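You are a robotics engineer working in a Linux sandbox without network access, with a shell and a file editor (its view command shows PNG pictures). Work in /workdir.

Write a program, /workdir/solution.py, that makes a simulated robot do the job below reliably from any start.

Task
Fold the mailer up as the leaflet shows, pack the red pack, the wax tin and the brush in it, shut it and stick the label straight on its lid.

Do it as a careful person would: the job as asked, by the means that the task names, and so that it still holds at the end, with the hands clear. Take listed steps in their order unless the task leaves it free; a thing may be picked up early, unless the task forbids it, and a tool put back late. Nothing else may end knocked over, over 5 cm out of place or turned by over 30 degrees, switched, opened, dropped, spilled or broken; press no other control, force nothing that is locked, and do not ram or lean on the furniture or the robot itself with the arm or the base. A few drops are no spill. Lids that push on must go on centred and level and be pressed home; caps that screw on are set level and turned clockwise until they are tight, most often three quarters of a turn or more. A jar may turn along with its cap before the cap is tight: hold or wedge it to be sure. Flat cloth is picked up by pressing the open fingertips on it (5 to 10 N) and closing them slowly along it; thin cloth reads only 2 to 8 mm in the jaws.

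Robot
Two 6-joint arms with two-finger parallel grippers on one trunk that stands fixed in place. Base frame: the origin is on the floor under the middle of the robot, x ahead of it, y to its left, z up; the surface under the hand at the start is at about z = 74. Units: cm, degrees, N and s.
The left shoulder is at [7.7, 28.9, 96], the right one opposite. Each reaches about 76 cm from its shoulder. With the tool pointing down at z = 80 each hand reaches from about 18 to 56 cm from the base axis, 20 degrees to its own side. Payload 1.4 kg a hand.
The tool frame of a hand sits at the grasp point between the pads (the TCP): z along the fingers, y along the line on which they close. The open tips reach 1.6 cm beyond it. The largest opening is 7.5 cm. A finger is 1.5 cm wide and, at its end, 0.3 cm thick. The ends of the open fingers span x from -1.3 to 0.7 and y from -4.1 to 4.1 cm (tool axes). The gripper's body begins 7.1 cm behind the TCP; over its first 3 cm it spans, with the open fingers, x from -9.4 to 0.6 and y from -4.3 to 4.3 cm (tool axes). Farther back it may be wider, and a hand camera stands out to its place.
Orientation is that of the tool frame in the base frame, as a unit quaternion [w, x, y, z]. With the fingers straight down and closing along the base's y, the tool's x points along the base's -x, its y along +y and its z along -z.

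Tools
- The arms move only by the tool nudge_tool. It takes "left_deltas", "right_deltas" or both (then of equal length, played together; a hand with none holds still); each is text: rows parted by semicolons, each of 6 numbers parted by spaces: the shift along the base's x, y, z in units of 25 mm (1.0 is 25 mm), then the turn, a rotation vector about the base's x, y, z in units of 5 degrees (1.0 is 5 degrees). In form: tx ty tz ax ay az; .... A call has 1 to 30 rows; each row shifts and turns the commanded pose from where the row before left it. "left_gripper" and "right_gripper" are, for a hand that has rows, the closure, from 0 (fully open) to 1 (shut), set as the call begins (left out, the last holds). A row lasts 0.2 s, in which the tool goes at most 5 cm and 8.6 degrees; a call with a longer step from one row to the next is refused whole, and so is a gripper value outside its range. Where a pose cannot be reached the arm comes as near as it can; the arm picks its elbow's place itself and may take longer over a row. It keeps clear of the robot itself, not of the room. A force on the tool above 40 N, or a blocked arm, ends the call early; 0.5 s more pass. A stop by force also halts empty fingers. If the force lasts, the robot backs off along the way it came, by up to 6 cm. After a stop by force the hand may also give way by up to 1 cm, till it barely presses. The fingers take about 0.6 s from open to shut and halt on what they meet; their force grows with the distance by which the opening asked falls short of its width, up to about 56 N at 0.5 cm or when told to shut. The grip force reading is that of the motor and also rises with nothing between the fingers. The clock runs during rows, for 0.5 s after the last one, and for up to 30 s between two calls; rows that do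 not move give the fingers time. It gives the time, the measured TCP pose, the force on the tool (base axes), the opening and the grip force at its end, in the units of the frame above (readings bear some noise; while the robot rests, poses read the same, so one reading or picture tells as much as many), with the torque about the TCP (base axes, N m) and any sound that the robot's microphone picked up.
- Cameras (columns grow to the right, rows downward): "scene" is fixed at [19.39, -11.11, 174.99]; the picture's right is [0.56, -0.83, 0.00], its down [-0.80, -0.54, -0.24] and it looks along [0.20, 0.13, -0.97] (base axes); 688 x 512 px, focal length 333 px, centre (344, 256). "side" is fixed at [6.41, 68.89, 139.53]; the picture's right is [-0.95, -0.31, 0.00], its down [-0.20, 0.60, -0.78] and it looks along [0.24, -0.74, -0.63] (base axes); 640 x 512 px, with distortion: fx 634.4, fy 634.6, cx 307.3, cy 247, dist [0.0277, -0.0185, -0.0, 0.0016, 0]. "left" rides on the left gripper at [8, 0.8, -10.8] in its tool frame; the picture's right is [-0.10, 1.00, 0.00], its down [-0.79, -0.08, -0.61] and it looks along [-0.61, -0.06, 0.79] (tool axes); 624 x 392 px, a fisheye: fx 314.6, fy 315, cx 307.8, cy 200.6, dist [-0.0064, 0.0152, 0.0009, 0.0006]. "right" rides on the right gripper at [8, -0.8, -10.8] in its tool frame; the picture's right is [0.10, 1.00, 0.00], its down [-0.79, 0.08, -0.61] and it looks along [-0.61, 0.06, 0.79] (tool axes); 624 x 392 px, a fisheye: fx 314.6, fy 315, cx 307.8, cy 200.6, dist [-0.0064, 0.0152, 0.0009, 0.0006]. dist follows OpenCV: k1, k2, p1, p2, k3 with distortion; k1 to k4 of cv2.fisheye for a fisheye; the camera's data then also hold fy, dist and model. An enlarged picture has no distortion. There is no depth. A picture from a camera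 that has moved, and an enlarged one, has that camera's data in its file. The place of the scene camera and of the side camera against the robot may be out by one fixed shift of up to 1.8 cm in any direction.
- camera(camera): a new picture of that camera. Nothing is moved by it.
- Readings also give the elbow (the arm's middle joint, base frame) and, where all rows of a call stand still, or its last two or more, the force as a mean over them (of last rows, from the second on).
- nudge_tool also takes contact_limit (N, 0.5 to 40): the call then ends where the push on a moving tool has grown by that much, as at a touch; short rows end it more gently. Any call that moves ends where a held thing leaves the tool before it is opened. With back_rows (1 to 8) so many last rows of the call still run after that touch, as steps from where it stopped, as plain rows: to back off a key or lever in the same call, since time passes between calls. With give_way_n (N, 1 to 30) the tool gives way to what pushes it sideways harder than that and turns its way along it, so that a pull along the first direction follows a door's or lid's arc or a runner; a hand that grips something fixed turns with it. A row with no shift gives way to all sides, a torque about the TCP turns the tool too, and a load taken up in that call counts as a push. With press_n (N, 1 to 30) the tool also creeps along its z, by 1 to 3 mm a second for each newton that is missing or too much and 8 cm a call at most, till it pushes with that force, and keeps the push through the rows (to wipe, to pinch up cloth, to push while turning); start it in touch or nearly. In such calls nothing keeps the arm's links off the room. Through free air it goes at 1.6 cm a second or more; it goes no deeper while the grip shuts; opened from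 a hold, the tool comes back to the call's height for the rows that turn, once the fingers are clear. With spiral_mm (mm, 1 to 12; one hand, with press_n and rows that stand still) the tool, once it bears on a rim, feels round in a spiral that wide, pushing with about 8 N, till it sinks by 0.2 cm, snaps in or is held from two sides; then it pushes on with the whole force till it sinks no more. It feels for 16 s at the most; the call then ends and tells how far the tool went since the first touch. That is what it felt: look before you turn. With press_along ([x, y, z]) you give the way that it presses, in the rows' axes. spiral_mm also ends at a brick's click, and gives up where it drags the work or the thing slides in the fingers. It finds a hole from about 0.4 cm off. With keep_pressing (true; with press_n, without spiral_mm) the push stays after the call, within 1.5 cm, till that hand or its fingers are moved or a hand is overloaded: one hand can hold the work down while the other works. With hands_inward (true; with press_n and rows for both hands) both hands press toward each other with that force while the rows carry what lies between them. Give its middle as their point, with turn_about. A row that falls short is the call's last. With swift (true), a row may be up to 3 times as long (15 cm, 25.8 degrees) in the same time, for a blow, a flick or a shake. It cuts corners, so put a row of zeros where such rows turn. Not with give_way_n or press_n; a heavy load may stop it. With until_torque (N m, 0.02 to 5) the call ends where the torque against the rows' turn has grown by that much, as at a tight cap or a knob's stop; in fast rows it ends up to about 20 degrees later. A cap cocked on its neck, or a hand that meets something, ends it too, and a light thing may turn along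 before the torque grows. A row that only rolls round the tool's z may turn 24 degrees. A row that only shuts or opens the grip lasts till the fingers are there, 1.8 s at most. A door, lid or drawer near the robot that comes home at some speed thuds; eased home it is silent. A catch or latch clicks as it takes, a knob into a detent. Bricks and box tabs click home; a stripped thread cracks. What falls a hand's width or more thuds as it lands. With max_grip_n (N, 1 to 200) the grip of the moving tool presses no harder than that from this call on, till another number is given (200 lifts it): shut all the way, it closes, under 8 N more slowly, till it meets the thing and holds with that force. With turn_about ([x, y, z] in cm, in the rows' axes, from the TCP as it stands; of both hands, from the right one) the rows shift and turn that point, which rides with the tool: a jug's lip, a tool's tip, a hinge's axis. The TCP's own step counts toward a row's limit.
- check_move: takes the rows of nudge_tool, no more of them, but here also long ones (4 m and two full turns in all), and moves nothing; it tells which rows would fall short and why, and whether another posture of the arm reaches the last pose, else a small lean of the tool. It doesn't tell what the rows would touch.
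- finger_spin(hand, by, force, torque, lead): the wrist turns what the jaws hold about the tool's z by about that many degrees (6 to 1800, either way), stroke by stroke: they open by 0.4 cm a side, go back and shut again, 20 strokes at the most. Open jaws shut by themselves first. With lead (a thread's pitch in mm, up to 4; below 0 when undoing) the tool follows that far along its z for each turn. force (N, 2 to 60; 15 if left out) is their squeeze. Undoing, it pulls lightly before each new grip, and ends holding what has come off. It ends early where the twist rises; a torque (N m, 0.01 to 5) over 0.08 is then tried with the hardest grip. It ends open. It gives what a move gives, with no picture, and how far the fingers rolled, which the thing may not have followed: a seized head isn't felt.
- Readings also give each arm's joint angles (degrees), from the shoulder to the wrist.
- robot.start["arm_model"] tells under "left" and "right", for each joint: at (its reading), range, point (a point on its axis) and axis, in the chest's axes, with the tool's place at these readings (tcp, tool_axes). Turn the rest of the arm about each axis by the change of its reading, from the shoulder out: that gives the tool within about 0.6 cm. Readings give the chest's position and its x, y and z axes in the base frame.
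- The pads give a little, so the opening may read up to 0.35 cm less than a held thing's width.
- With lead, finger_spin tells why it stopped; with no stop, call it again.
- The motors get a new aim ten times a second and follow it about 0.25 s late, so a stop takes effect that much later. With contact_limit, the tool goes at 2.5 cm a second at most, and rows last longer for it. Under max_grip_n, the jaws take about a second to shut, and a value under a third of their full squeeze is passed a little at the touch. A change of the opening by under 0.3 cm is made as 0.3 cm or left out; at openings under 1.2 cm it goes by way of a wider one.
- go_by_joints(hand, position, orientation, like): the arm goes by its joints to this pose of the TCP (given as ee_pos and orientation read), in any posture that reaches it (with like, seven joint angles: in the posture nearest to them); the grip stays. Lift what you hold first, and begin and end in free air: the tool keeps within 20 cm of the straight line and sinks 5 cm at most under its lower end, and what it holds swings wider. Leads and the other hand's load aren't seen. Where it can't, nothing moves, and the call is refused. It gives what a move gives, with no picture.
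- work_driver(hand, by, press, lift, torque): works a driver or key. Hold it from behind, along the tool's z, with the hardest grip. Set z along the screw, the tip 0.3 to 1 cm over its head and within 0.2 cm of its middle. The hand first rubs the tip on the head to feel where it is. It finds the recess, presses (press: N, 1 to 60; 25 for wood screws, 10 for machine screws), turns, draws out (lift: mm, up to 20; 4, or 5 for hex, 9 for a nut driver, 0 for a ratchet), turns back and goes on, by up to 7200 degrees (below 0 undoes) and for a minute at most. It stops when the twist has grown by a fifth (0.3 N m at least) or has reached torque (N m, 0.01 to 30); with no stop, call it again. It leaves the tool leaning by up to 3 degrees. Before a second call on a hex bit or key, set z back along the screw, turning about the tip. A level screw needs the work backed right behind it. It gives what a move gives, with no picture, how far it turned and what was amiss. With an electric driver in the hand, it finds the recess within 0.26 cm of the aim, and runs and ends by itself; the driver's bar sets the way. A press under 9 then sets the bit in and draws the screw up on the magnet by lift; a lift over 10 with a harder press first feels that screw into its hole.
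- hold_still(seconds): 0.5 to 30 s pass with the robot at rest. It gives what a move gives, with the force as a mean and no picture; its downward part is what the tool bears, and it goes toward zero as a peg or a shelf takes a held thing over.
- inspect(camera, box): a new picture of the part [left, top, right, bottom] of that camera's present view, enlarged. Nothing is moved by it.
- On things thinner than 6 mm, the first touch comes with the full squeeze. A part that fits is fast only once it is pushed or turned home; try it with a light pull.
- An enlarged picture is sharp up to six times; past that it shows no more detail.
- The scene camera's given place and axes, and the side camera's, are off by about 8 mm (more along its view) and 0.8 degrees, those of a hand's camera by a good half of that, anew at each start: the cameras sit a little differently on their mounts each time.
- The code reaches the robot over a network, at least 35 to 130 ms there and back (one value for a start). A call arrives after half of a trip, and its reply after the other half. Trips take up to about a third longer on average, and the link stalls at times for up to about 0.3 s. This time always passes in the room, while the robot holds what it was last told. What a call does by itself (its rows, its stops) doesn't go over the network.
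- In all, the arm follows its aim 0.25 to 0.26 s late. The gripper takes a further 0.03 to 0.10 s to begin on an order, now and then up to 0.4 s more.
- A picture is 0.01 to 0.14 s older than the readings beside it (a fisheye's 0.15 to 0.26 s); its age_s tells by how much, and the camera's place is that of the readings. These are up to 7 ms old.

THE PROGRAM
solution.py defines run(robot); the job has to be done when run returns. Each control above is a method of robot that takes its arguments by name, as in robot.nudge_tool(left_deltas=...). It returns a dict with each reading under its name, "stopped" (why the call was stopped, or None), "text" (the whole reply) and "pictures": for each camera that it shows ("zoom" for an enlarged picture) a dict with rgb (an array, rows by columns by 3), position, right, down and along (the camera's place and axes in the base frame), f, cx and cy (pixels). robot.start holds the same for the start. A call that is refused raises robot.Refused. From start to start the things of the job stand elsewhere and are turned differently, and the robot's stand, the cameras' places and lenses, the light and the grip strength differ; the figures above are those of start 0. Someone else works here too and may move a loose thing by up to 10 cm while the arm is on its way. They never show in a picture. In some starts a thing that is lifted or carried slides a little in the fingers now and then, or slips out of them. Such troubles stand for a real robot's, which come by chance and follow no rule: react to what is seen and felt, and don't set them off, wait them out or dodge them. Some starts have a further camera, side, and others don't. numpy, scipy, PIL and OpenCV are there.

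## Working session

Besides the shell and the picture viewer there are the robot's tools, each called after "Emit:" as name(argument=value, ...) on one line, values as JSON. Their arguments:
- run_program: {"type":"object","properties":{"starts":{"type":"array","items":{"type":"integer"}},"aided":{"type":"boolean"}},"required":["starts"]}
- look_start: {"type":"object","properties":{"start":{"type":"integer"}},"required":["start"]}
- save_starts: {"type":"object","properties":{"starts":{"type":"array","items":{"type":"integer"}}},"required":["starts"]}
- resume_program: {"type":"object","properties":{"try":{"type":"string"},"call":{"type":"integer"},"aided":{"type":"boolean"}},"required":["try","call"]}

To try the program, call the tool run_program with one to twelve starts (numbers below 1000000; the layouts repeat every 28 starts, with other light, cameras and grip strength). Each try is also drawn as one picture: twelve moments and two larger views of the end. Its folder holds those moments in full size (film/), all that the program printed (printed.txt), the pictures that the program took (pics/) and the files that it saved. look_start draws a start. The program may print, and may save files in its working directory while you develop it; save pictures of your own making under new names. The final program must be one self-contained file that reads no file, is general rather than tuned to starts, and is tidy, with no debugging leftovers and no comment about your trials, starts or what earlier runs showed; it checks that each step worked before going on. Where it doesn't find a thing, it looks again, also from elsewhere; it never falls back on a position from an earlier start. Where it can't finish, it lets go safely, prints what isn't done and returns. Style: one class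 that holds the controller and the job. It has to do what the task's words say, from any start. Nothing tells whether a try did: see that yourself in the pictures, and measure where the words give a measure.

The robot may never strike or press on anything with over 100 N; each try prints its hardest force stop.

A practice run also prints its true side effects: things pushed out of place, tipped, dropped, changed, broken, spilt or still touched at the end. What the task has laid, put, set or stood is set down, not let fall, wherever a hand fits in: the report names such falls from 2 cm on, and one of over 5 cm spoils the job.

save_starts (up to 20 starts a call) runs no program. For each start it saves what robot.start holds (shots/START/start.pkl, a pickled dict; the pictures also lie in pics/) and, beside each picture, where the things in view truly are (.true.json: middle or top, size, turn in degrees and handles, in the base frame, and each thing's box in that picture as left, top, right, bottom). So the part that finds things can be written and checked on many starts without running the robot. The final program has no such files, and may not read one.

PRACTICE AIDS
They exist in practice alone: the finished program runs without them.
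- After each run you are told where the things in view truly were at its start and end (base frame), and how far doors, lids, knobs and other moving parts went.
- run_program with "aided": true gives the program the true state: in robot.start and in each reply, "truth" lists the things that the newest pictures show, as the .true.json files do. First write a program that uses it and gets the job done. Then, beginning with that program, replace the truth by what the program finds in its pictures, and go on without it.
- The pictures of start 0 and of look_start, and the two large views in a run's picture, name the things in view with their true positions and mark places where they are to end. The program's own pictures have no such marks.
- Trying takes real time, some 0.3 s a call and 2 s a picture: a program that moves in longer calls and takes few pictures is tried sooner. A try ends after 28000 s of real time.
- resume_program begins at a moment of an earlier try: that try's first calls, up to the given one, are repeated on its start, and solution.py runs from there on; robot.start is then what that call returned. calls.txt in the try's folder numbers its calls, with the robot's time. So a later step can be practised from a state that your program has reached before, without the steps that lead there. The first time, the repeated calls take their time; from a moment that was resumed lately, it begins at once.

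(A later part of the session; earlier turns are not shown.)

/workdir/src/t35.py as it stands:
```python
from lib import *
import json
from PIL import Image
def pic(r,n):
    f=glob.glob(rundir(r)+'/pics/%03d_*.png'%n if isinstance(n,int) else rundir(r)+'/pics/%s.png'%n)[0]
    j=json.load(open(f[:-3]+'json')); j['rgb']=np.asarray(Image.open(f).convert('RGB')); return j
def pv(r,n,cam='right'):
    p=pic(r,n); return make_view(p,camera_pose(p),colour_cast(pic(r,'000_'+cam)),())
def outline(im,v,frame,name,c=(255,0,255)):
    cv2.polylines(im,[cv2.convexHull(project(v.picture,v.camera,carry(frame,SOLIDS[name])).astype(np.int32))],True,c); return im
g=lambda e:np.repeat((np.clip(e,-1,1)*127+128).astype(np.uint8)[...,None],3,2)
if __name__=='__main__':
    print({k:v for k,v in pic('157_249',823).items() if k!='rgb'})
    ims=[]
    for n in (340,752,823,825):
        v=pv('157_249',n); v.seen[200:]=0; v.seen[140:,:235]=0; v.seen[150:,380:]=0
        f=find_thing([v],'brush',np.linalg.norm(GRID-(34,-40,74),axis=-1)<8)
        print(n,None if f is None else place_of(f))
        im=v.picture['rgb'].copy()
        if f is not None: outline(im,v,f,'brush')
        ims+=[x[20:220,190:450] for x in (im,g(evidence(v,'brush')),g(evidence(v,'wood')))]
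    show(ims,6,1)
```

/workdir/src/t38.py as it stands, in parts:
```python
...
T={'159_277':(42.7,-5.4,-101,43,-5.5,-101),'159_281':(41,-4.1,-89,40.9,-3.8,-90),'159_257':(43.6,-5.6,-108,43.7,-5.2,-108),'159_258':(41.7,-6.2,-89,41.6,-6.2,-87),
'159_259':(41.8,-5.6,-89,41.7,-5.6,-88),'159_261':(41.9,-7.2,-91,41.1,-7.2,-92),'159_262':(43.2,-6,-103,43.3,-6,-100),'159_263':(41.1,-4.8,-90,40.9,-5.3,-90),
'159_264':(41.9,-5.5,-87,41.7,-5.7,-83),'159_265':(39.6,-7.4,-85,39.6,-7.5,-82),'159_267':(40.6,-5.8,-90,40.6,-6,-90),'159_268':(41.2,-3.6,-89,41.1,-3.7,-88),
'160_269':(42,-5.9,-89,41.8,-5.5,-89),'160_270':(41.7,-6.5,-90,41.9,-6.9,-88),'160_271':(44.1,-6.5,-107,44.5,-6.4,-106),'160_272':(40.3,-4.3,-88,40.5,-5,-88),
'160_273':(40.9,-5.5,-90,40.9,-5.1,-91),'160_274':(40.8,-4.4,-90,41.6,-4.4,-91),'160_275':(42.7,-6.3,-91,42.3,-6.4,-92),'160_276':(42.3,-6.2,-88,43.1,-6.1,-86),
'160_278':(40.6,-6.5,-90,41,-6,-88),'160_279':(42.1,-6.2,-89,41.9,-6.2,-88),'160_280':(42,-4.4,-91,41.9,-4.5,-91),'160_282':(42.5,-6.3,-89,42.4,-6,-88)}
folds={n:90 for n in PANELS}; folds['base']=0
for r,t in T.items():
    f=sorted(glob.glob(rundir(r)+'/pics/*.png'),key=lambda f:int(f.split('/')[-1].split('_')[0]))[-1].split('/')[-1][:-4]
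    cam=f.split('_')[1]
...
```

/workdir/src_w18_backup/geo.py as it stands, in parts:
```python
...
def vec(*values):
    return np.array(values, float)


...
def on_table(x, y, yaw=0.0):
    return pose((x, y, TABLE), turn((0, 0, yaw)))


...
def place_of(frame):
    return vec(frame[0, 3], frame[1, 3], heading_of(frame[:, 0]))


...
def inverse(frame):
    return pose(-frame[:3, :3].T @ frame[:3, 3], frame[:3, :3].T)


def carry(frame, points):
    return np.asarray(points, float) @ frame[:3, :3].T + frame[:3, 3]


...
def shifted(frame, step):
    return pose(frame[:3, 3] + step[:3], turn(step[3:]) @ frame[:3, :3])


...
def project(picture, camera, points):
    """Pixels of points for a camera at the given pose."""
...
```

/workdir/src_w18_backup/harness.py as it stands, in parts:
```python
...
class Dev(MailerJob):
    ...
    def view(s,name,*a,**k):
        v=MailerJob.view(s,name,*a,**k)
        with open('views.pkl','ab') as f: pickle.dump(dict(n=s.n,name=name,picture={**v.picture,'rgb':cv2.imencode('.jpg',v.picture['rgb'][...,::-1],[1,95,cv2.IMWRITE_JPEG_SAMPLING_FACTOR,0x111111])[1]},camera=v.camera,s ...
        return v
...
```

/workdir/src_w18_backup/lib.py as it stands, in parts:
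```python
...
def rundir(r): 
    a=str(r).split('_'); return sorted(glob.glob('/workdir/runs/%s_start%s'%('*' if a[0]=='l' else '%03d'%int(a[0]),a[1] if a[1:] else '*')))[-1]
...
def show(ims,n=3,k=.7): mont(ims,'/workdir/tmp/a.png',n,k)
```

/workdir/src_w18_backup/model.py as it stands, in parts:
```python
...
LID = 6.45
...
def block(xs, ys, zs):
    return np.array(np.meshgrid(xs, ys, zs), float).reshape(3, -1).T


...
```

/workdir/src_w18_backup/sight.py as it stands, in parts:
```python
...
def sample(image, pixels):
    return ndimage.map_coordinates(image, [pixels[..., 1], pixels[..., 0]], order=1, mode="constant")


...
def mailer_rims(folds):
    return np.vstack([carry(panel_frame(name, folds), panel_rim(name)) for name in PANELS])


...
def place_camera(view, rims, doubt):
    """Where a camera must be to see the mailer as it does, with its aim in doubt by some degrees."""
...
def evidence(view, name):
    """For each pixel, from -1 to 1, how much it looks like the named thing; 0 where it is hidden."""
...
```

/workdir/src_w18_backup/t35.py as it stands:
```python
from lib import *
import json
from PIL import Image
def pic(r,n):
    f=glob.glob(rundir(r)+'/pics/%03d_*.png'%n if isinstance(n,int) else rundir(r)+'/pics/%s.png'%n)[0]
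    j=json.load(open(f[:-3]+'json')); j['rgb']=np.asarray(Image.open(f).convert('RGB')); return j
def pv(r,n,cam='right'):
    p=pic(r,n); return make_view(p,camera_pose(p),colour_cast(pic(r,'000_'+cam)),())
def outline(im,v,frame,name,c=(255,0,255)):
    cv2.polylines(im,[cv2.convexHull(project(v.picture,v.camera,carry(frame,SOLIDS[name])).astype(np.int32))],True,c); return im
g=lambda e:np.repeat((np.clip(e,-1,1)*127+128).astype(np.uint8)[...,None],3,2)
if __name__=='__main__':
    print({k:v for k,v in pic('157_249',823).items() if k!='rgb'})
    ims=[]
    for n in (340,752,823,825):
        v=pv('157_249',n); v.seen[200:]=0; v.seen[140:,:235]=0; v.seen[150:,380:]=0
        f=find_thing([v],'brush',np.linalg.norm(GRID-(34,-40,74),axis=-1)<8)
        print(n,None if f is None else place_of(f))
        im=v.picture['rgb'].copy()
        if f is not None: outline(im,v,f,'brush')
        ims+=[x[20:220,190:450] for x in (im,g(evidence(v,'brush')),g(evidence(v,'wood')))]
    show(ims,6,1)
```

```bash
cd /workdir/src && cat fold.py
```

```text
    # Moves on the mailer, all in its own frame

    def insist(self, name, least, step, tries, *loose):
        """Repeat a step till the named fold is over `least` degrees; the `loose` folds are measured anew after each try."""
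        for _ in range(tries):
            if self.folds[name] > least:
                return
            try:
                step()
            except Trouble:
                self.withdraw()
            self.retry(partial(self.look, *loose))
        if self.folds[name] <= least:
            raise Trouble("the %s is not folded" % name)

    def retry(self, step, tries=3):
        """Repeat a step that checks itself till it runs through."""
        for left in range(tries)[::-1]:
            try:
                return step()
            except Trouble:
                if not left:
                    raise
                self.withdraw()
                with suppress(Trouble):
                    self.look()

    def let_go(self, arm, width=3.5, back=0.0, up=0.0):
        self.relax(arm)
        self.jaws(arm, width)
        self.go(arm, pose(up * UP) @ self.aimed(arm) @ pose(-back * UP))

    def withdraw(self):
        for move in (lambda arm: self.let_go(arm, max(3.0, arm.width + 1), 2, 4), self.stand_by):
            for arm in self.arms.values():
                try:
                    move(arm)
                except Trouble:
                    self.take(self.robot.nudge_tool(**{arm.name + "_deltas": ";".join(["0 %.1f 0.6 0 0 0" % (0.2 * arm.side)] * 3)}))
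                    arm.command, arm.aim = read_pose(self.reply, arm.name), arm.angles.copy()

    def stand_by(self, arm, farther=0.0):
        """Put a hand beside the mailer, where its camera overlooks it."""
        self.travel(arm, pose((max(self.box[0, 3], 34), self.box[1, 3] + (20 + farther) * arm.side, TABLE + 19), lean(arm, 80, 15)))

    def overlook(self, *names):
        for arm in self.arms.values():
            self.stand_by(arm)
        self.look(*names)

    def slide(self, place):
        """Slide the blank, or the shut mailer, to a place under the fingertips of both hands."""
        flat, angles = [(0.5, 14.5, 0.4)], (60, 22, 8)
        if self.folds["lid"] > 60:
            flat, angles = [(0, 8.5, LID + 0.1)], (20, 18, 8)
        elif max(self.folds.values()) < 20:
            flat += [(9, 12.5, 0.4), (18, 12, 0.4)]
        points = {name: min((vec(u, arm.side * v, z) for u, v, z in flat), key=lambda point: abs(carry(self.box, point)[0] - 34))
                  for name, arm in self.arms.items()}

        def spots(height=0):
            return {name: self.at(points[name] + height * UP, lean(arm, *angles), (0.3, 0, 1.55)) for name, arm in self.arms.items()}

        for name, goal in spots(2.5 + self.folds["base"] / 9).items():
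            self.travel(self.arms[name], goal, 0, max_grip_n=200)
        self.move(spots(), 3, dict.fromkeys(HANDS, -10 * UP))
        start = place_of(self.box)
        place = place + np.clip(place - start, (-1.3, -1.3, 0), (0, 1.3, 0))
        for stage in np.linspace(start, place, int(np.abs(place - start) @ vec(0.2, 0.2, 0.05)) + 2)[1:]:
            self.box = on_table(*stage)
            self.urge(spots(), 8, (1, 1, 0), 2)
        self.urge(spots(), 8, (1, 1, 0), 3)
        self.log('slid', place)
        self.move({name: pose(0.6 * UP) @ self.where(arm) for name, arm in self.arms.items()}, 3, rest=0)
        self.move(spots(9))
        self.look()

    def pin(self, arm, u, v, force, angles=(90, 20), width=0):
        """Hold the blank down under the fingertips."""
        spot = self.at((u, arm.side * v, 0.5), lean(arm, *angles))
        self.travel(arm, pose(UP * (1.5 + (5.65 - u) * max(0, self.folds["base"]) / 45)) @ spot, width, max_grip_n=200)
        self.go(arm, spot, 3, force)

    def nip(self, arm, name, along, rotation):
        """Lift a flat flap off the table: pinch it between its edge and its hinge, and tip the hand inward."""
        panel = PANELS[name]
        width, inward = panel.length + 1.25, -np.sign(rotation[:, 1] @ panel.out)
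        inner, outer = vec(0.5, inward * width / 2, 1.6), vec(0.5, -inward * width / 2, 1.6)

        def spot(distance, z, tilt, tip=inner):
            return self.at(beside(panel, along, distance, z), turn(-panel.axis * tilt) @ rotation, tip)

        def felt(tip):
            point = carry(inverse(self.box) @ self.where(arm), tip)
            return (point - panel.point) @ panel.out, point[2]

        wanted = aim = next(self.nip_places[name])
        self.travel(arm, spot(panel.length + 1, 3, 8, outer), width, max_grip_n=200)
        self.go(arm, spot(panel.length + 1, 0.8, 8, outer), within=0.25)
        self.go(arm, spot(panel.length + 1, -0.2, 8, outer), 3, 5)
        table = felt(outer)[1]
        for _ in range(4):
            self.go(arm, spot(aim, table + 0.9, -1), 3)
            self.go(arm, spot(aim, table + 0.2, -1), 3, 6)
            landed, card = felt(inner)
            self.log('touch', aim, landed, card - table)
            if abs(landed - wanted) < 0.22:
                break
            aim += 0.8 * (wanted - landed)
        self.go(arm, spot(aim, card - 0.1, np.degrees((card - table) / width)), 3, 20)
        self.log('nip', name, felt(inner)[0])
        self.go(arm, self.aimed(arm), press=20, grip=panel.length - 0.25, max_grip_n=8, rest=5)
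        pivot = carry(self.aimed(arm), (0.5, inward * arm.width / 2, 1.6))
        self.go(arm, [about(pivot, self.box[:3, :3] @ panel.axis * tilt) @ self.aimed(arm) for tilt in np.linspace(6, 39, 6)], press=12, rest=0)
        self.jaws(arm, 7.5)
        self.rise(arm, 2)
        self.go(arm, spot(aim, 8, 0))

    def sweep_ear(self, arm):
        """With the blank held down, get a fingertip under a raised back ear and lay it right over."""
        name, other = arm.name + " back ear", self.other(arm)
        panel = PANELS[name]

        def spot(x, z, roll):
            return self.at(beside(panel, (8.5, 0), x, z + 0.3 + roll / 250), lean(arm, 0, 25, roll))

        rising = [(panel.length - 0.7, 0.5)] + [panel.length * cos_sin(angle) - (0.8, 0.5) for angle in (20, 35, 50, 65, 78)]
        rising = rising[min(3, int(max(0, self.folds[name] - 20) / 15)):]
        laying = [spot(*(3.65 * cos_sin(angle) + (0, 0.5)), 5) for angle in np.linspace(110, 174, 5)]
        self.travel(arm, spot(rising[0][0] + 1.9, 4, 30), 0, max_grip_n=200)
        self.pin(other, 2.5, 8, 16, (50, 26, 8))
        self.go(arm, spot(rising[0][0] + 1.9, rising[0][1] - 0.1, 30), within=0.2)
        self.go(arm, [spot(*point, 30) for point in rising] + [spot(-0.6, 3.65, 18)] + laying, 5)
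        self.go(arm, laying[-1], press=2 + 5 * (self.folds[name] > 60), rest=3)
        self.go(arm, laying[::-1] + [spot(2.5, 4, 5), spot(3, 9, 5)])
        self.rise(other, 9)

    def fold_back_ear(self, arm):
        name = arm.name + " back ear"

        def step():
            self.arrange("back ears")
            if self.folds[name] < 6:
                self.stand_by(self.other(arm))
                self.nip(arm, name, (8, 0), lean(arm, 0, 10))
            else:
                self.sweep_ear(arm)

        self.insist(name, 82, step, 8, name)

    def reach_of(self, arm, spot, tilts):
        """The last of the tilts at which the arm still reaches `spot(tilt)` with some to spare."""
        angles, last = arm.aim, tilts[0]
        for tilt in tilts:
            angles, miss = solve(arm, spot(tilt + 3), angles)
            if miss > 0.1 or angles[2] > max(152, arm.aim[2]) or clearance(arm.side, spot(tilt), 1, CHEST) < 2:
                break
            last = tilt
        return last

    def sweep_front(self, arm):
        """Hook one finger under the raised front wall and stand it up; with the other finger on the base, lay it right over."""
        other, panel = self.other(arm), PANELS["front wall"]

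        def spot(x, z, tilt, finger=3.75):
            return self.at(beside(panel, (0, 3 * arm.side), x, z + CARD), turn((0, tilt, 0)) @ lean(arm, 90, 28), (0.5, -arm.side * finger, 1.6))

        rising = [(4.9, 0.05, -25), (3.6, 2, -25), (2.3, 3.2, -20), (0.8, 3.9, -10), (-0.5, 4.2, 0)]
        rising = rising[int(np.clip((self.folds["front wall"] - 15) / 20, 0, 3)):]
        x, z, tilt = rising[0]
        self.travel(arm, spot(7.1, z + 3, -25), 7.5, max_grip_n=200)
        self.pin(other, 2.7, 8, 22, (90, 34), 4.2)
        self.go(arm, [spot(x + 2.2, z + 3, tilt), spot(x + 2.2, z, tilt)], within=0.2)
        self.go(arm, [spot(*point) for point in rising], 5, (2, 0, 0), rest=0)
        self.urge({arm.name: spot(*rising[-1])}, 7, (1, 1, 0), 3)
        top = self.reach_of(arm, lambda tilt: spot(-7.3, 0, tilt, -3.75), range(22, 35, 3))
        self.urge({arm.name: spot(-7.3, 0.8, top, -3.75)}, 7, (1, 1, 0), 3)
        self.go(arm, spot(-7.3, -0.1, top, -3.75), 3, (3, 0, -24))
        landed = carry(inverse(self.box) @ self.where(arm), (0.5, arm.side * 3.75, 1.6))[0] + 5.65
        self.peek('stood %.1f %d' % (landed, top))
        if landed < 6.4:
            raise Trouble("the front wall did not give way")
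        self.go(arm, spot(-landed, -0.1, top, -3), 2, (5, 0, -24), 6, max_grip_n=25)
        self.rise(other, 9)
        for width, tilt, rest in ((5, top - 2, 4), (landed - 3.6, top - 2, 10), (landed - 4.1, top - 5, 24)):
            self.go(arm, spot(-landed, -0.1, tilt, -width / 2), 2, (5, 0, -24), width, rest=rest)
        self.peek('laid')
        self.go(arm, spot(-landed, -0.1, 22, -3.75), 4, 10, 7.5)
        self.go(arm, [spot(0.5, 4, 20), spot(2, 4.5, 0), spot(2, 9, 0)], 6)

    def front_spot(self, arm, z, tilt):
        return self.box @ about(PANELS["front wall"].point, (0, tilt, 0)) @ tip_at((-5.65, arm.side * 5.2, z), lean(arm, 90, 35))

    def held(self, arm, least, most):
        self.log('held', arm.name, arm.width)
        if not least < arm.width < most:
            raise Trouble("the %s hand does not hold what it should" % arm.name)

    def fold_front_wall(self):
        def step():
            self.prepare_front()
            arm = self.right if self.box[1, 3] > -2 else self.left
            self.stand_by(self.other(arm))
            if self.folds["front wall"] < 8:
                self.nip(arm, "front wall", (0, 6.5 * arm.side), lean(arm, 90, 18))
            else:
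                self.sweep_front(arm)

        self.insist("front wall", 73, step, 10, "front wall")
        with suppress(Trouble):
            self.insist("front wall", 80.5, step, 3, "front wall")

    def fold_front_ear(self, arm):
        """While the other hand holds the front wall, wrap its ear around with one finger and pinch the fold."""
        name, other = arm.name + " front ear", self.other(arm)

        def spot(u, v, z=2.6):
            return self.at((u, arm.side * v, z), lean(arm, 90, 40), (-1, arm.side * 2.3, 1.55))

        def step():
            self.prepare_front()
            self.travel(arm, spot(-8.5, 11.8, 10), 4.6, max_grip_n=200)
            self.travel(other, self.front_spot(other, 9, -6), 4, max_grip_n=200, within=0.25)
            self.go(other, self.front_spot(other, 3.2, -6))
            self.jaws(other, 0, 30)
            self.held(other, 0.1, 0.7)
            self.go(other, self.aimed(other), press=3)
            self.go(arm, spot(-8.5, 11.8), within=0.3)
            self.go(arm, [spot(-5, 11.8), spot(-3.2, 11.2), spot(-2.7, 9.5), spot(-3, 7.8), spot(-3.3, 6.9)], 5)
            self.jaws(arm, 0, 20)
            self.held(arm, 0.38, 1.6)
            self.folds[name] = 95
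            self.jaws(arm, 4.6)
            self.go(arm, [spot(-2.9, 9), spot(-2.9, 11.2), spot(-2.9, 11.2, 10)], 8)
            self.go(other, self.front_spot(other, 3.2, 5), 4, (1, 0, -5))
            self.let_go(other, up=8)

        self.insist(name, 45, step, 4, "front wall", name)
        with suppress(Trouble):
            self.insist(name, 76, step, 2, "front wall", name)
        self.folds[name] = 95

    def ear_spot(self, arm, wall, ear, level):
        """The pose of a hand on a back ear at these angles; it points straight down where the wall stands at `level`."""
        name = arm.name + " back ear"
        upright = panel_frame(name, {"back wall": level, name: 90})
        grasp = inverse(self.box @ upright) @ self.at(carry(upright, (8.4, arm.side * 12.4, 0.15)), lean(arm))
        return self.box @ panel_frame(name, {"back wall": wall, name: ear}) @ grasp

    def take_ear(self, arm, pitch):
        """Take a back ear as a handle, at this pitch or the least that can be reached; gives the `level` of the hold."""
        for level in self.folds["back wall"] - pitch - np.arange(0, 40, 3):
            spot = self.ear_spot(arm, self.folds["back wall"], np.clip(self.folds[arm.name + " back ear"], 80, 94), level)
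            angles = self.postures(arm, pose(4 * UP) @ spot, 0.1)
            if angles is not None and angles[2] > 35:
                break
        self.travel(arm, pose(4 * UP) @ spot, 4, max_grip_n=200, within=0.25)
        self.go(arm, spot, 6)
        self.jaws(arm, 0)
        self.log('level', level)
        self.held(arm, 0.1, 0.7)
        return level

    def turn_back(self, arm, angle, level, press=4):
        self.go(arm, [self.ear_spot(arm, stage, 88, level) for stage in np.linspace(self.folds["back wall"], angle, 8)[1:]], 4, press)
        self.folds["back wall"] = angle - 3

    def crease_back(self, arm):
        """While the other hand pins the blank, turn the back wall up by its ear as far as this arm can, and ease it back."""
        level = self.take_ear(arm, -26)
        top = self.reach_of(arm, lambda angle: self.ear_spot(arm, angle, 88, level), np.linspace(level + 10, min(92, level + 49), 16))
        self.turn_back(arm, top, level)
        self.peek('top')
        self.turn_back(arm, 0.6 * top, level)
        self.let_go(arm, 3.5, 2, 4)
        self.stand_by(arm)
        self.look()

    def wall_spot(self, arm, u, z, pitch):
        return self.at((u, arm.side * 9.4, z), lean(arm, 0, pitch))

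    def stand_back(self, arm, angle):
        """Stand the back wall up hand over hand, and end with this hand holding it at an angle."""
        other = self.other(arm)
        self.stand_by(other)
        self.pin(arm, -2.5, 14.5, 8)
        self.look()
        level = self.take_ear(other, -14)
        self.turn_back(other, min(level + 48, 64), level)
        self.rise(arm, 9)
        self.look()
        level = self.take_ear(arm, self.folds["back wall"] - 50)
        self.let_go(other, 3.5, 5, 2)
        self.turn_back(arm, angle, level)
        self.look()
        self.log('miss', angle, 0)
        self.folds["back wall"] = 87

    def square_up(self, arm):
        """Bring the back wall just short of upright, and end with this hand holding it by its ear, the fingertips on the base."""
        other, spot, angle = self.other(arm), partial(self.wall_spot, arm, pitch=42), 88
        for slack in (2.4, 3, 4.5):
            self.stand_back(other, angle)
            self.travel(arm, spot(1, 9), 3.5, max_grip_n=200, within=0.25)
            self.go(arm, spot(2.4, 1.1), 6, within=0.2)
            self.go(arm, spot(2.4, 0.7), 3, 8, 1.5)
            self.jaws(arm, 0)
            self.held(arm, 0.1, 0.7)
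            self.let_go(other, 3.5, 5, 2)
            self.stand_by(other)
            self.look("front wall")
            miss = 86 - self.folds["back wall"]
            if abs(miss) < slack:
                return
            self.log('redo', miss)
            angle += np.clip(0.6 * miss, -2.5, 2.5)
            self.withdraw()
            self.look()
        raise Trouble("the back wall is not upright")

    def side_spot(self, arm, v, z, roll, pitch=32, u=-1.3, width=0.0):
        return self.at((u, arm.side * v, z), lean(arm, 0, pitch, roll), (0.3, arm.side * width / 2, 1.55))

    def curl_side(self, arm, deep):
        """The other hand tilts the mailer by its far side; this one scoops the flat side up and curls it over the ears.

        A `deep` scoop lifts the outer wall itself, in case that has caught under an ear."""
        other, spot = self.other(arm), partial(self.side_spot, arm)
        hold = self.aimed(other)
        self.travel(arm, spot(24.5, 4, 42, 10), 0, max_grip_n=200)
        self.go(arm, spot(24.5, 1.2, 42, 10), within=0.25)
        self.go(other, self.box @ about(vec(0, other.side * 10, 0), (9 * arm.side, 0, 0)) @ inverse(self.box) @ hold, 3)
        self.go(arm, [spot(20.5, 1.4, 42, 10), spot(*(18, 1.6) if deep else (20.3, 3.5), 42, 10)], 5)
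        self.go(other, hold, press=8)
        rising = [spot(18, 7.3, 42, 12), spot(14.5, 9.9, 38, 25), spot(10, 11.6, 35)]
        if deep:
            rising = [spot(15, 1.7, 42, 10), spot(14.2, 3.2, 42, 12), spot(12.6, 4.8, 42, 16), spot(11, 8, 38, 25), spot(9, 10.5, 32)]
        self.go(arm, rising + [spot(7, 10.8, 25), spot(5, 8.5, 18)], 5)
        self.go(arm, [spot(v, z, 18) for v, z in ((4.4, 6.6), (4.4, 5.3), (4.9, 4.2), (5.6, 3.3))], 4, 2)
        self.peek('curled')
        self.go(arm, [spot(4.9, 4.5, 18), spot(5, 8, 18), spot(9, 10.5, 25), spot(17, 10.5, 30, 20), spot(21, 9, 35, 16)], 6)

    def jaw_spot(self, arm, v, z, roll, width=1.0):
        return self.side_spot(arm, v, z, roll, 16 if v > 15 else 24, -1.2 - width / 4, width)

    def clamp_side(self, arm):
        """Stand a curled side up with one finger, and bring its inner wall down with the other."""
        jaw = partial(self.jaw_spot, arm, width=5)
        self.travel(arm, jaw(21, 7, 35), 5, max_grip_n=200)
        self.go(arm, jaw(17, 4, 35), within=0.25)
        self.go(arm, [jaw(13.5, 4.2, 35), jaw(11.2, 5, 30), jaw(9.9, 4.6, 20)], 5)
        for width, z in ((4.7, 4.2), (3.9, 3.3), (2.9, 2.7), (2, 2.2)):
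            self.urge({arm.name: jaw(10, z, 0, width=width)}, 8, rounds=3, grip={arm.name: width}, max_grip_n=14)

    def seat_tabs(self, arm):
        """Squeeze the foot of the inner wall over the slots, and draw it down till its tabs click."""
        for force in (28, 36, 45):
            self.go(arm, self.jaw_spot(arm, 10, 1.7, 10), 3, grip=1.8, max_grip_n=force)
            self.jaws(arm, 0, force)
            self.held(arm, 0.6, 3)
            self.go(arm, self.jaw_spot(arm, 10, 1.7, -6), 3, grip=0, rest=4)
            self.log('squeezed', arm.width)
            self.jaws(arm, 0, force / 2 if arm.width < 1.3 else force)
            self.go(arm, self.jaw_spot(arm, 10, 0.7, -1), 3, 0.55 * force, rest=4)
            if self.clicked:
                break
            self.peek('no click')
            self.relax(arm)
            self.jaws(arm, arm.width + 0.7)

    def fold_side(self, arm):
        """While the other hand holds the far side, roll this side over its ears till its tabs are home."""
        parts, self.clicked = [arm.name + part for part in (" outer wall", " wall top", " inner wall")], False
        standing = 0
        for attempt in range(4):
            with suppress(Trouble):
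                if self.folds[parts[0]] < 40:
                    self.curl_side(arm, deep=attempt > 0)
                    self.folds.update(zip(parts, (50, 50, 15)))
                if self.folds[parts[0]] < 80:
                    self.clamp_side(arm)
                else:
                    self.straddle(arm)
                self.folds.update(zip(parts, (90, 81, 99)))
                self.seat_tabs(arm)
            self.let_go(arm, 4, up=8)
            self.stand_by(arm)
            if self.clicked:
                self.look(parts[0])
            if not self.clicked or self.folds[parts[0]] < 80:
                self.look(*parts, guesses=((52, 35, 71), (52, 36, 36), (90, 81, 99), (10, 5, 5)))
            for force in (16, 28):
                if self.folds[parts[0]] > 80 and not self.clicked:
                    with suppress(Trouble):
                        self.press_ridge(arm, force)
                    self.stand_by(arm)
            standing += self.folds[parts[0]] > 84
            if self.folds[parts[0]] > 80 and (self.clicked or standing > 2):
                self.folds.update(zip(parts, (90, 81, 99)))
                self.let_go(self.other(arm), 3.5, 3, 5)
                self.stand_by(self.other(arm))
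                return self.look()
        raise Trouble("the %s side is not locked" % arm.name)

    def straddle(self, arm):
        self.travel(arm, self.wall_spot(arm, -2, 9, 30), 4, max_grip_n=200, within=0.25)
        self.go(arm, self.wall_spot(arm, -0.7, 2.6, 30), 6)

    def press_ridge(self, arm, force):
        self.travel(arm, self.at((-1.4, arm.side * 9.3, 9), lean(arm, 90, 8)), 2.5, max_grip_n=200)
        self.go(arm, pose(-1.5 * UP) @ self.aimed(arm), within=0.2)
        self.go(arm, pose(-0.8 * UP) @ self.aimed(arm), 3, force)
        self.rise(arm, 4)

    def take_side(self, stage):
        """Take the finished right side, draw the mailer to its place for a stage and hold it down there."""
        arm, place = self.right, self.make_room(stage)
        self.stand_by(self.left, max(0, place[1] - self.box[1, 3]))
        self.straddle(arm)
        self.jaws(arm, 0)
        self.held(arm, 0.5, 1.5)
        grasp, stages = inverse(self.box) @ self.aimed(arm), np.linspace(place_of(self.box), place, 5)
        self.box = on_table(*place)
        self.go(arm, [on_table(*stage) @ grasp for stage in stages], 5, 1)
        self.go(arm, self.aimed(arm), press=8)
        self.look()

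    def prepare_front(self):
        """Bring the front wall into reach; if the leaflet leaves no room for that, crease the back wall so that the lid stands up."""
        for _ in range(3):
            wall, cramped = self.folds["back wall"], self.choose_place("front")[0] > 4
            if self.folds["base"] < 8 and (wall > 31 or wall < 5 and not cramped):
                break
            self.arrange("back wall")
            arm = self.right if self.box[1, 3] > 0 else self.left
            self.stand_by(arm)
            self.pin(self.other(arm), 0, 14.5, 6, (80, 20))
            self.look()
            self.crease_back(arm)
            self.rise(self.other(arm), 9)
        self.arrange("front")

    def arrange(self, stage):
        for _ in range(3):
            place = self.make_room(stage)
            if np.allclose(place, place_of(self.box)):
                break
            self.slide(place)

    def hold_far_side(self, arm):
        """Let the other hand hold the mailer for the work on this hand's side."""
        if arm is self.left:
            return self.take_side("left side")
        if self.folds["right outer wall"] < 20:
            self.arrange("right side")
        self.square_up(self.left)

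    def lock_side(self, arm):
        name, self.clicked = arm.name + " outer wall", False

        def step():
            if self.clicked:
                self.look(name)
            if not self.clicked or self.folds[name] < 80:
                self.hold_far_side(arm)
                self.fold_side(arm)

        self.retry(step, 4)

    def fold_up(self):
        for arm in self.arms.values():
            self.fold_back_ear(arm)
        self.fold_front_wall()
        for arm in self.arms.values():
            self.fold_front_ear(arm)
        self.lock_side(self.right)
        self.lock_side(self.left)
```

```bash
cd /workdir/src && cat > t39.py <<'EOF'
exec(open('t38.py').read().split("for r,t in T")[0])
def label_on_lid(view, box):
    us,vs=np.arange(-5.3,5.31,0.1),np.arange(-8.4,8.41,0.1)
    points=block(us,vs,LID)
    pale=sample(evidence(view,"label"),project(view.picture,view.camera,carry(box,points))).reshape(len(us),-1)>0
    return us,vs,pale
def lab2(view, box):
    us,vs=np.arange(-5.3,5.31,0.1),np.arange(-8.4,8.41,0.1)
    points=block(us,vs,LID)
    pale=sample(view.card,project(view.picture,view.camera,carry(box,points))).reshape(len(us),-1)<-0.2
    return us,vs,pale,points
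ims=[]
for r,t in T.items():
    f=sorted(glob.glob(rundir(r)+'/pics/*.png'),key=lambda f:int(f.split('/')[-1].split('_')[0]))[-1].split('/')[-1][:-4]
    cam=f.split('_')[1]
    v=pv(r,f,cam)
    m=np.ones(v.card.shape,np.uint8); cv2.fillPoly(m,[np.array([(300,150),(325,150),(400,300),(480,330),(480,392),(140,392),(140,330),(230,300)])],0)
    v.seen*=m; v.card*=np.maximum(v.seen,(v.card>0)&(v.red>.45))
    box=on_table(t[0],t[1],t[2]+90); true=place_of(inverse(box)@on_table(t[3],t[4],t[5]+90))
    rims=carry(box,mailer_rims(folds))
    v.camera=place_camera(v,rims,8).camera
    good=v.camera; out=[]
    rng=np.random.default_rng(0)
    for k in range(3):
        v.camera=shifted(good,rng.normal(0,(.5,.5,.3,.7,.7,1.2)))
        fit=place_camera(v,rims,2); v.camera=fit.camera
        us,vs,pale,pts=lab2(v,box)
        pale=cv2.morphologyEx(cv2.morphologyEx(np.uint8(pale),cv2.MORPH_OPEN,np.ones((3,3))),cv2.MORPH_CLOSE,np.ones((3,3)))
        c,s,a=cv2.minAreaRect(pts[pale.ravel()>0,:2].astype(np.float32))
        out.append('%s %s'%((vec(*c,(a+45)%90-45)-true).round(1),np.round(s,1)))
    ims.append(cv2.resize(np.repeat(pale[...,None]*255,3,2),None,fx=2,fy=2))
    print(r,true.round(1),' | '.join(out),flush=True)
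show(ims,6,.8)
EOF
python3 t39.py
```

```text
159_277 [ 0.3 -0.  -0. ] [-0.3  0.2  0.9] [10.6  4.9] | [-0.7  0.2  0.9] [10.   4.9] | [-0.3  0.1  0. ] [ 4.9 10.6]
159_281 [-0.1  0.3 -1. ] [ 0.1 -0.1 -0.2] [ 5.  10.7] | [ 0.1 -0.1  1. ] [ 4.9 10.6] | [ 0.1 -0.1  1. ] [ 4.9 10.6]
159_257 [-0.   0.4 -0. ] [0.  0.2 0. ] [ 4.9 10.6] | [0.  0.3 0. ] [10.6  4.8] | [0.  0.1 0.9] [10.7  4.9]
159_258 [-0.1  0.   2. ] [ 0.1  0.  -2. ] [ 4.7 10.6] | [ 0.1  0.1 -2. ] [10.6  4.7] | [ 0.1  0.  -2. ] [ 4.7 10.6]
159_259 [-0.1  0.   1. ] [ 0.1 -0.  -1. ] [ 4.8 10.6] | [ 0.1  0.  -0.1] [10.7  4.9] | [ 0.1 -0.1 -1. ] [ 4.8 10.6]
159_261 [-0.8 -0.  -1. ] [ 1.1 -0.2 -0.3] [ 4.9 10. ] | [ 1.1 -0.2 -0.3] [ 4.9 10. ] | [ 1.  -0.2 -0.3] [ 4.9 10. ]
159_262 [0.1 0.  3. ] [-0.1  0.3 -3. ] [10.6  4.6] | [-0.1  0.3 -3. ] [ 4.6 10.6] | [-0.1  0.2 -3. ] [ 4.6 10.6]
159_263 [-0.2 -0.5  0. ] [0.2 0.1 0.9] [10.6  4.9] | [0.2 0.1 0.9] [10.6  4.9] | [0.2 0.  0. ] [ 4.9 10.6]
159_264 [-0.2 -0.2  4. ] [ 0.2  0.  -4. ] [ 4.7 10.6] | [ 0.2  0.  -4. ] [ 4.7 10.6] | [ 0.2 -0.  -4. ] [ 4.6 10.6]
159_265 [-0.  -0.1  3. ] [ 0.  0. -3.] [ 4.7 10.6] | [ 0.  0. -3.] [ 4.7 10.6] | [ 0. -0. -3.] [ 4.8 10.6]
159_267 [ 0.  -0.2  0. ] [0.  0.1 0.9] [10.7  4.9] | [0.  0.1 0.9] [10.7  4.8] | [-0.   0.   0.9] [10.7  4.9]
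159_268 [-0.1 -0.1  1. ] [ 0.1  0.  -0.1] [10.7  4.8] | [ 0.1  0.  -1. ] [ 4.9 10.6] | [ 0.1 -0.  -1. ] [ 4.8 10.6]
160_269 [-0.2  0.4  0. ] [0.2 0.  0.9] [10.7  4.8] | [ 0.2  0.1 -0. ] [ 4.8 10.6] | [ 0.2 -0.  -0. ] [ 4.8 10.6]
160_270 [ 0.2 -0.4  2. ] [-0.2  0.  -2. ] [ 4.7 10.6] | [-0.2  0.1 -2. ] [ 4.8 10.6] | [-0.2  0.  -2. ] [ 4.8 10.6]
160_271 [0.4 0.2 1. ] [-0.7  0.1 -0.1] [10.1  4.8] | [-0.7  0.1 -0.1] [10.   4.9] | [-0.7  0.  -1. ] [10.   4.9]
160_272 [ 0.2 -0.7 -0. ] [-0.2 -0.   0. ] [10.6  4.9] | [-0.2  0.   0.9] [10.6  4.9] | [-0.2  0.   0. ] [ 4.8 10.6]
160_273 [ 0.   0.4 -1. ] [0. 0. 1.] [ 5.  10.6] | [-0.  0.  1.] [10.6  4.9] | [ 0.  -0.1  1. ] [ 4.9 10.6]
160_274 [ 0.8  0.  -1. ] [-0.6 -0.   1.9] [10.   4.9] | [-0.6  0.   1. ] [4.9 9.9] | [-0.8 -0.1  1. ] [10.1  4.9]
160_275 [-0.4 -0.1 -1. ] [ 0.4  0.  -1.2] [ 5.  10.7] | [ 0.4  0.1 -1.4] [ 5.  10.8] | [ 0.4  0.1 -1.3] [ 4.9 10.7]
160_276 [0.8 0.1 2. ] [-0.6  0.  -2. ] [ 4.8 10.1] | [-0.6  0.1 -1.1] [10.1  4.8] | [-0.6  0.  -2. ] [10.2  4.8]
160_278 [0.4 0.5 2. ] [-0.6  0.  -2. ] [ 4.8 10.1] | [-0.6  0.  -1.1] [10.1  4.8] | [-0.7  0.  -2. ] [ 4.8 10. ]
160_279 [-0.2  0.   1. ] [ 0.2 -0.1 -1. ] [ 4.9 10.6] | [ 0.2  0.  -1. ] [ 4.9 10.6] | [ 0.2 -0.  -1. ] [ 5.  10.6]
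160_280 [-0.1 -0.1 -0. ] [ 0.1 -0.1  0. ] [10.6  5. ] | [ 0.1 -0.  -1.6] [ 5.  10.7] | [ 0.1 -0.1 -2. ] [ 4.9 10.7]
160_282 [-0.1  0.3  1. ] [ 0.1 -0.  -1. ] [10.6  4.8] | [ 0.1 -0.  -1. ] [ 4.8 10.6] | [ 0.1 -0.1 -1. ] [ 4.7 10.6]
```

View /workdir/tmp/a.png

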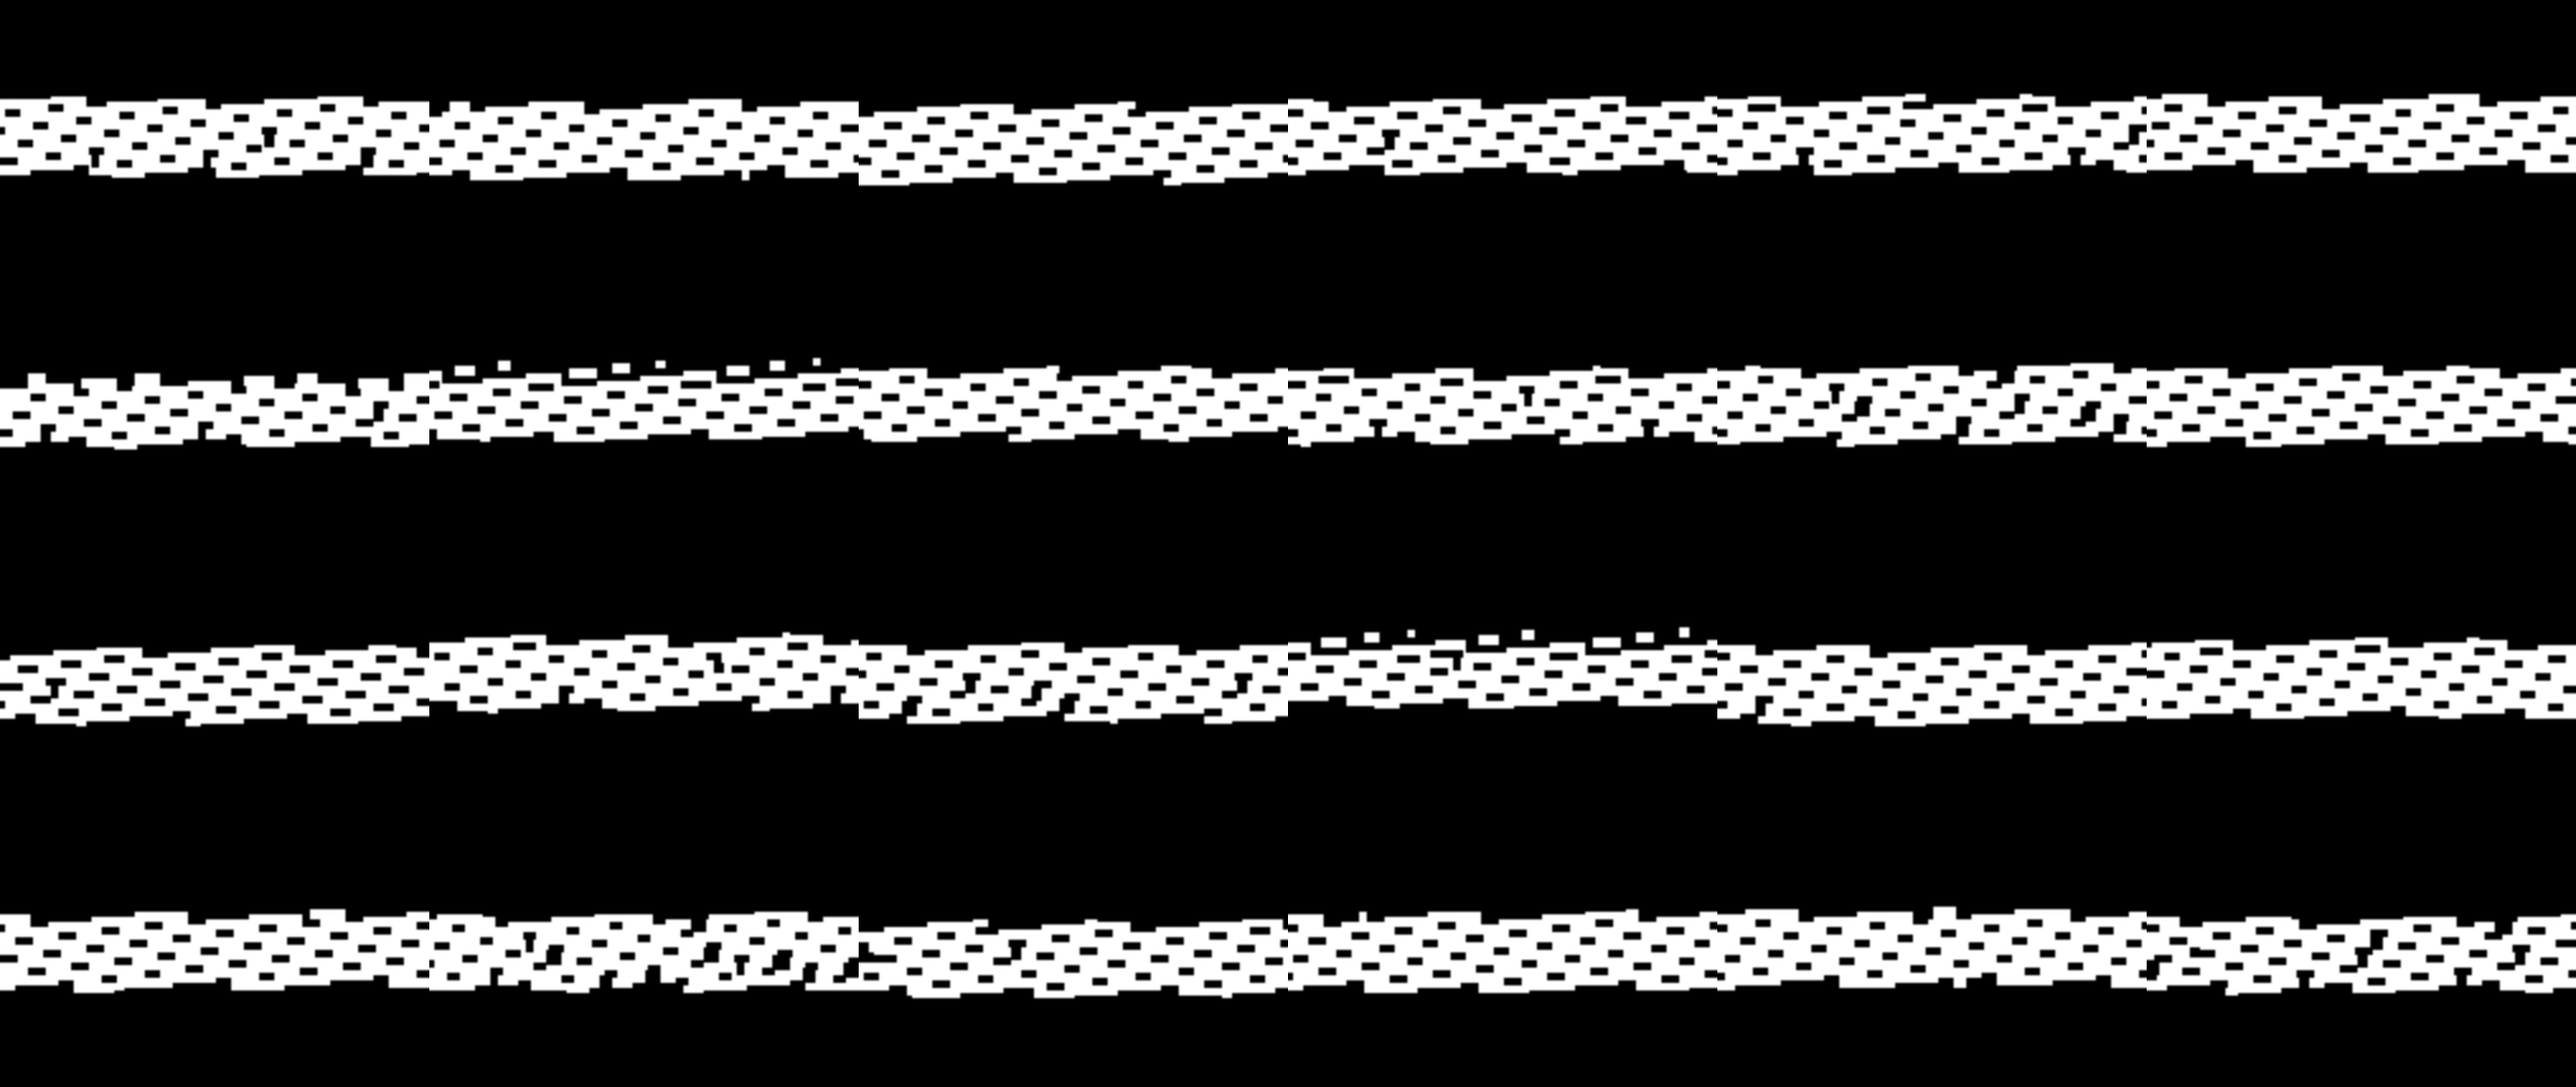

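```bash
cd /workdir/src && sed -i 's/reshape(len(us),-1)/reshape(len(vs),-1)/; s/show(ims,6,.8)/show(ims,8,.3)/' t39.py && python3 t39.py
```

```text
159_277 [ 0.3 -0.  -0. ] [0.2 0.2 0.8] [8.3 4.9] | [-0.6  0.2  0.9] [9.9 4.9] | [0.1 0.2 0. ] [5.1 8.3]
159_281 [-0.1  0.3 -1. ] [ 0.3 -0.1 -0.2] [5.  8.4] | [ 0.3 -0.1  1. ] [8.3 4.9] | [ 0.2 -0.1  1. ] [5.  8.3]
159_257 [-0.   0.4 -0. ] [0.2 0.2 0. ] [8.2 4.9] | [0.3 0.3 0. ] [4.8 8.3] | [0.2 0.1 1.2] [8.3 5. ]
159_258 [-0.1  0.   2. ] [0.3 0.1 1.6] [8.4 4.9] | [-0.4  0.1  1.6] [9.7 4.9] | [0.2 0.  1.7] [8.3 4.9]
159_259 [-0.1  0.   1. ] [-0.3 -0.   1.7] [9.7 5. ] | [-0.4 -0.   1.2] [9.7 5. ] | [ 0.2 -0.   1.9] [8.4 5. ]
159_261 [-0.8 -0.  -1. ] [ 0.2 -0.2 -0.4] [4.9 8.3] | [ 0.2 -0.2 -0.4] [4.9 8.3] | [ 0.2 -0.1 -0.6] [5.  8.3]
159_262 [0.1 0.  3. ] [ 0.2  0.3 -0.1] [8.3 4.9] | [ 0.2  0.2 -0.1] [8.3 4.9] | [0.2 0.2 0.8] [8.4 5. ]
159_263 [-0.2 -0.5  0. ] [0.2 0.1 0. ] [8.3 5. ] | [0.3 0.1 0. ] [5.  8.3] | [0.2 0.1 0. ] [5.  8.2]
159_264 [-0.2 -0.2  4. ] [0.3 0.1 1.6] [8.4 4.9] | [0.3 0.  1.3] [8.3 4.9] | [0.3 0.  1.8] [8.4 4.9]
159_265 [-0.  -0.1  3. ] [0.3 0.1 1.4] [8.4 5. ] | [0.3 0.1 1.1] [8.4 4.9] | [0.3 0.  1.5] [8.4 5. ]
159_267 [ 0.  -0.2  0. ] [-0.5  0.1  0.8] [9.6 4.9] | [-0.5  0.1  0. ] [9.6 4.9] | [0.2 0.1 0. ] [5.  8.3]
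159_268 [-0.1 -0.1  1. ] [-0.4  0.   0.5] [9.6 4.9] | [-0.4  0.1  0.2] [9.6 4.9] | [0.2 0.  0.8] [8.4 5. ]
160_269 [-0.2  0.4  0. ] [-0.4  0.   1.8] [9.5 4.9] | [-0.4  0.1  1.5] [9.5 4.9] | [0.1 0.  1.8] [8.3 4.9]
160_270 [ 0.2 -0.4  2. ] [0.2 0.1 2.3] [8.4 4.9] | [0.3 0.1 2.1] [8.4 4.9] | [0.2 0.  2.5] [8.4 5. ]
160_271 [0.4 0.2 1. ] [ 0.2  0.1 -1. ] [4.9 8.3] | [-0.6  0.1 -0.1] [10.   4.9] | [0.2 0.1 0.7] [8.4 5. ]
160_272 [ 0.2 -0.7 -0. ] [ 0.2 -0.   0. ] [4.9 8.3] | [0.2 0.  0.9] [8.3 4.9] | [0.1 0.  1.5] [8.3 4.9]
160_273 [ 0.   0.4 -1. ] [0.2 0.  1. ] [5.  8.3] | [0.1 0.  1. ] [8.3 4.9] | [0.2 0.  1. ] [5.  8.3]
160_274 [ 0.8  0.  -1. ] [-0.9 -0.   2.1] [10.5  4.9] | [-0.9  0.   1. ] [10.4  4.9] | [-0.9  0.   1. ] [ 5.  10.4]
160_275 [-0.4 -0.1 -1. ] [ 0.2  0.  -0.5] [5.1 8.4] | [0.2 0.1 1. ] [5.1 8.3] | [ 0.2  0.  -0.8] [5.1 8.4]
160_276 [0.8 0.1 2. ] [0.3 0.1 0.2] [8.5 5. ] | [0.3 0.1 0.2] [8.4 4.9] | [0.3 0.1 0.4] [8.6 5. ]
160_278 [0.4 0.5 2. ] [0.2 0.  1.2] [8.4 4.9] | [0.2 0.  0.8] [8.3 4.9] | [0.2 0.  1.1] [8.4 5. ]
160_279 [-0.2  0.   1. ] [ 0.2 -0.1 -1. ] [4.9 8.4] | [0.2 0.  0.1] [8.3 5. ] | [ 0.1 -0.  -1. ] [8.3 5. ]
160_280 [-0.1 -0.1 -0. ] [ 0.2 -0.1 -2. ] [5.  8.4] | [ 0.2 -0.  -1.7] [5.  8.4] | [ 0.1 -0.1 -2.4] [5.1 8.5]
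160_282 [-0.1  0.3  1. ] [-0.4  0.   1.8] [9.7 5. ] | [-0.4 -0.   1.5] [9.7 4.9] | [-0.4 -0.   2.3] [9.7 5. ]
```

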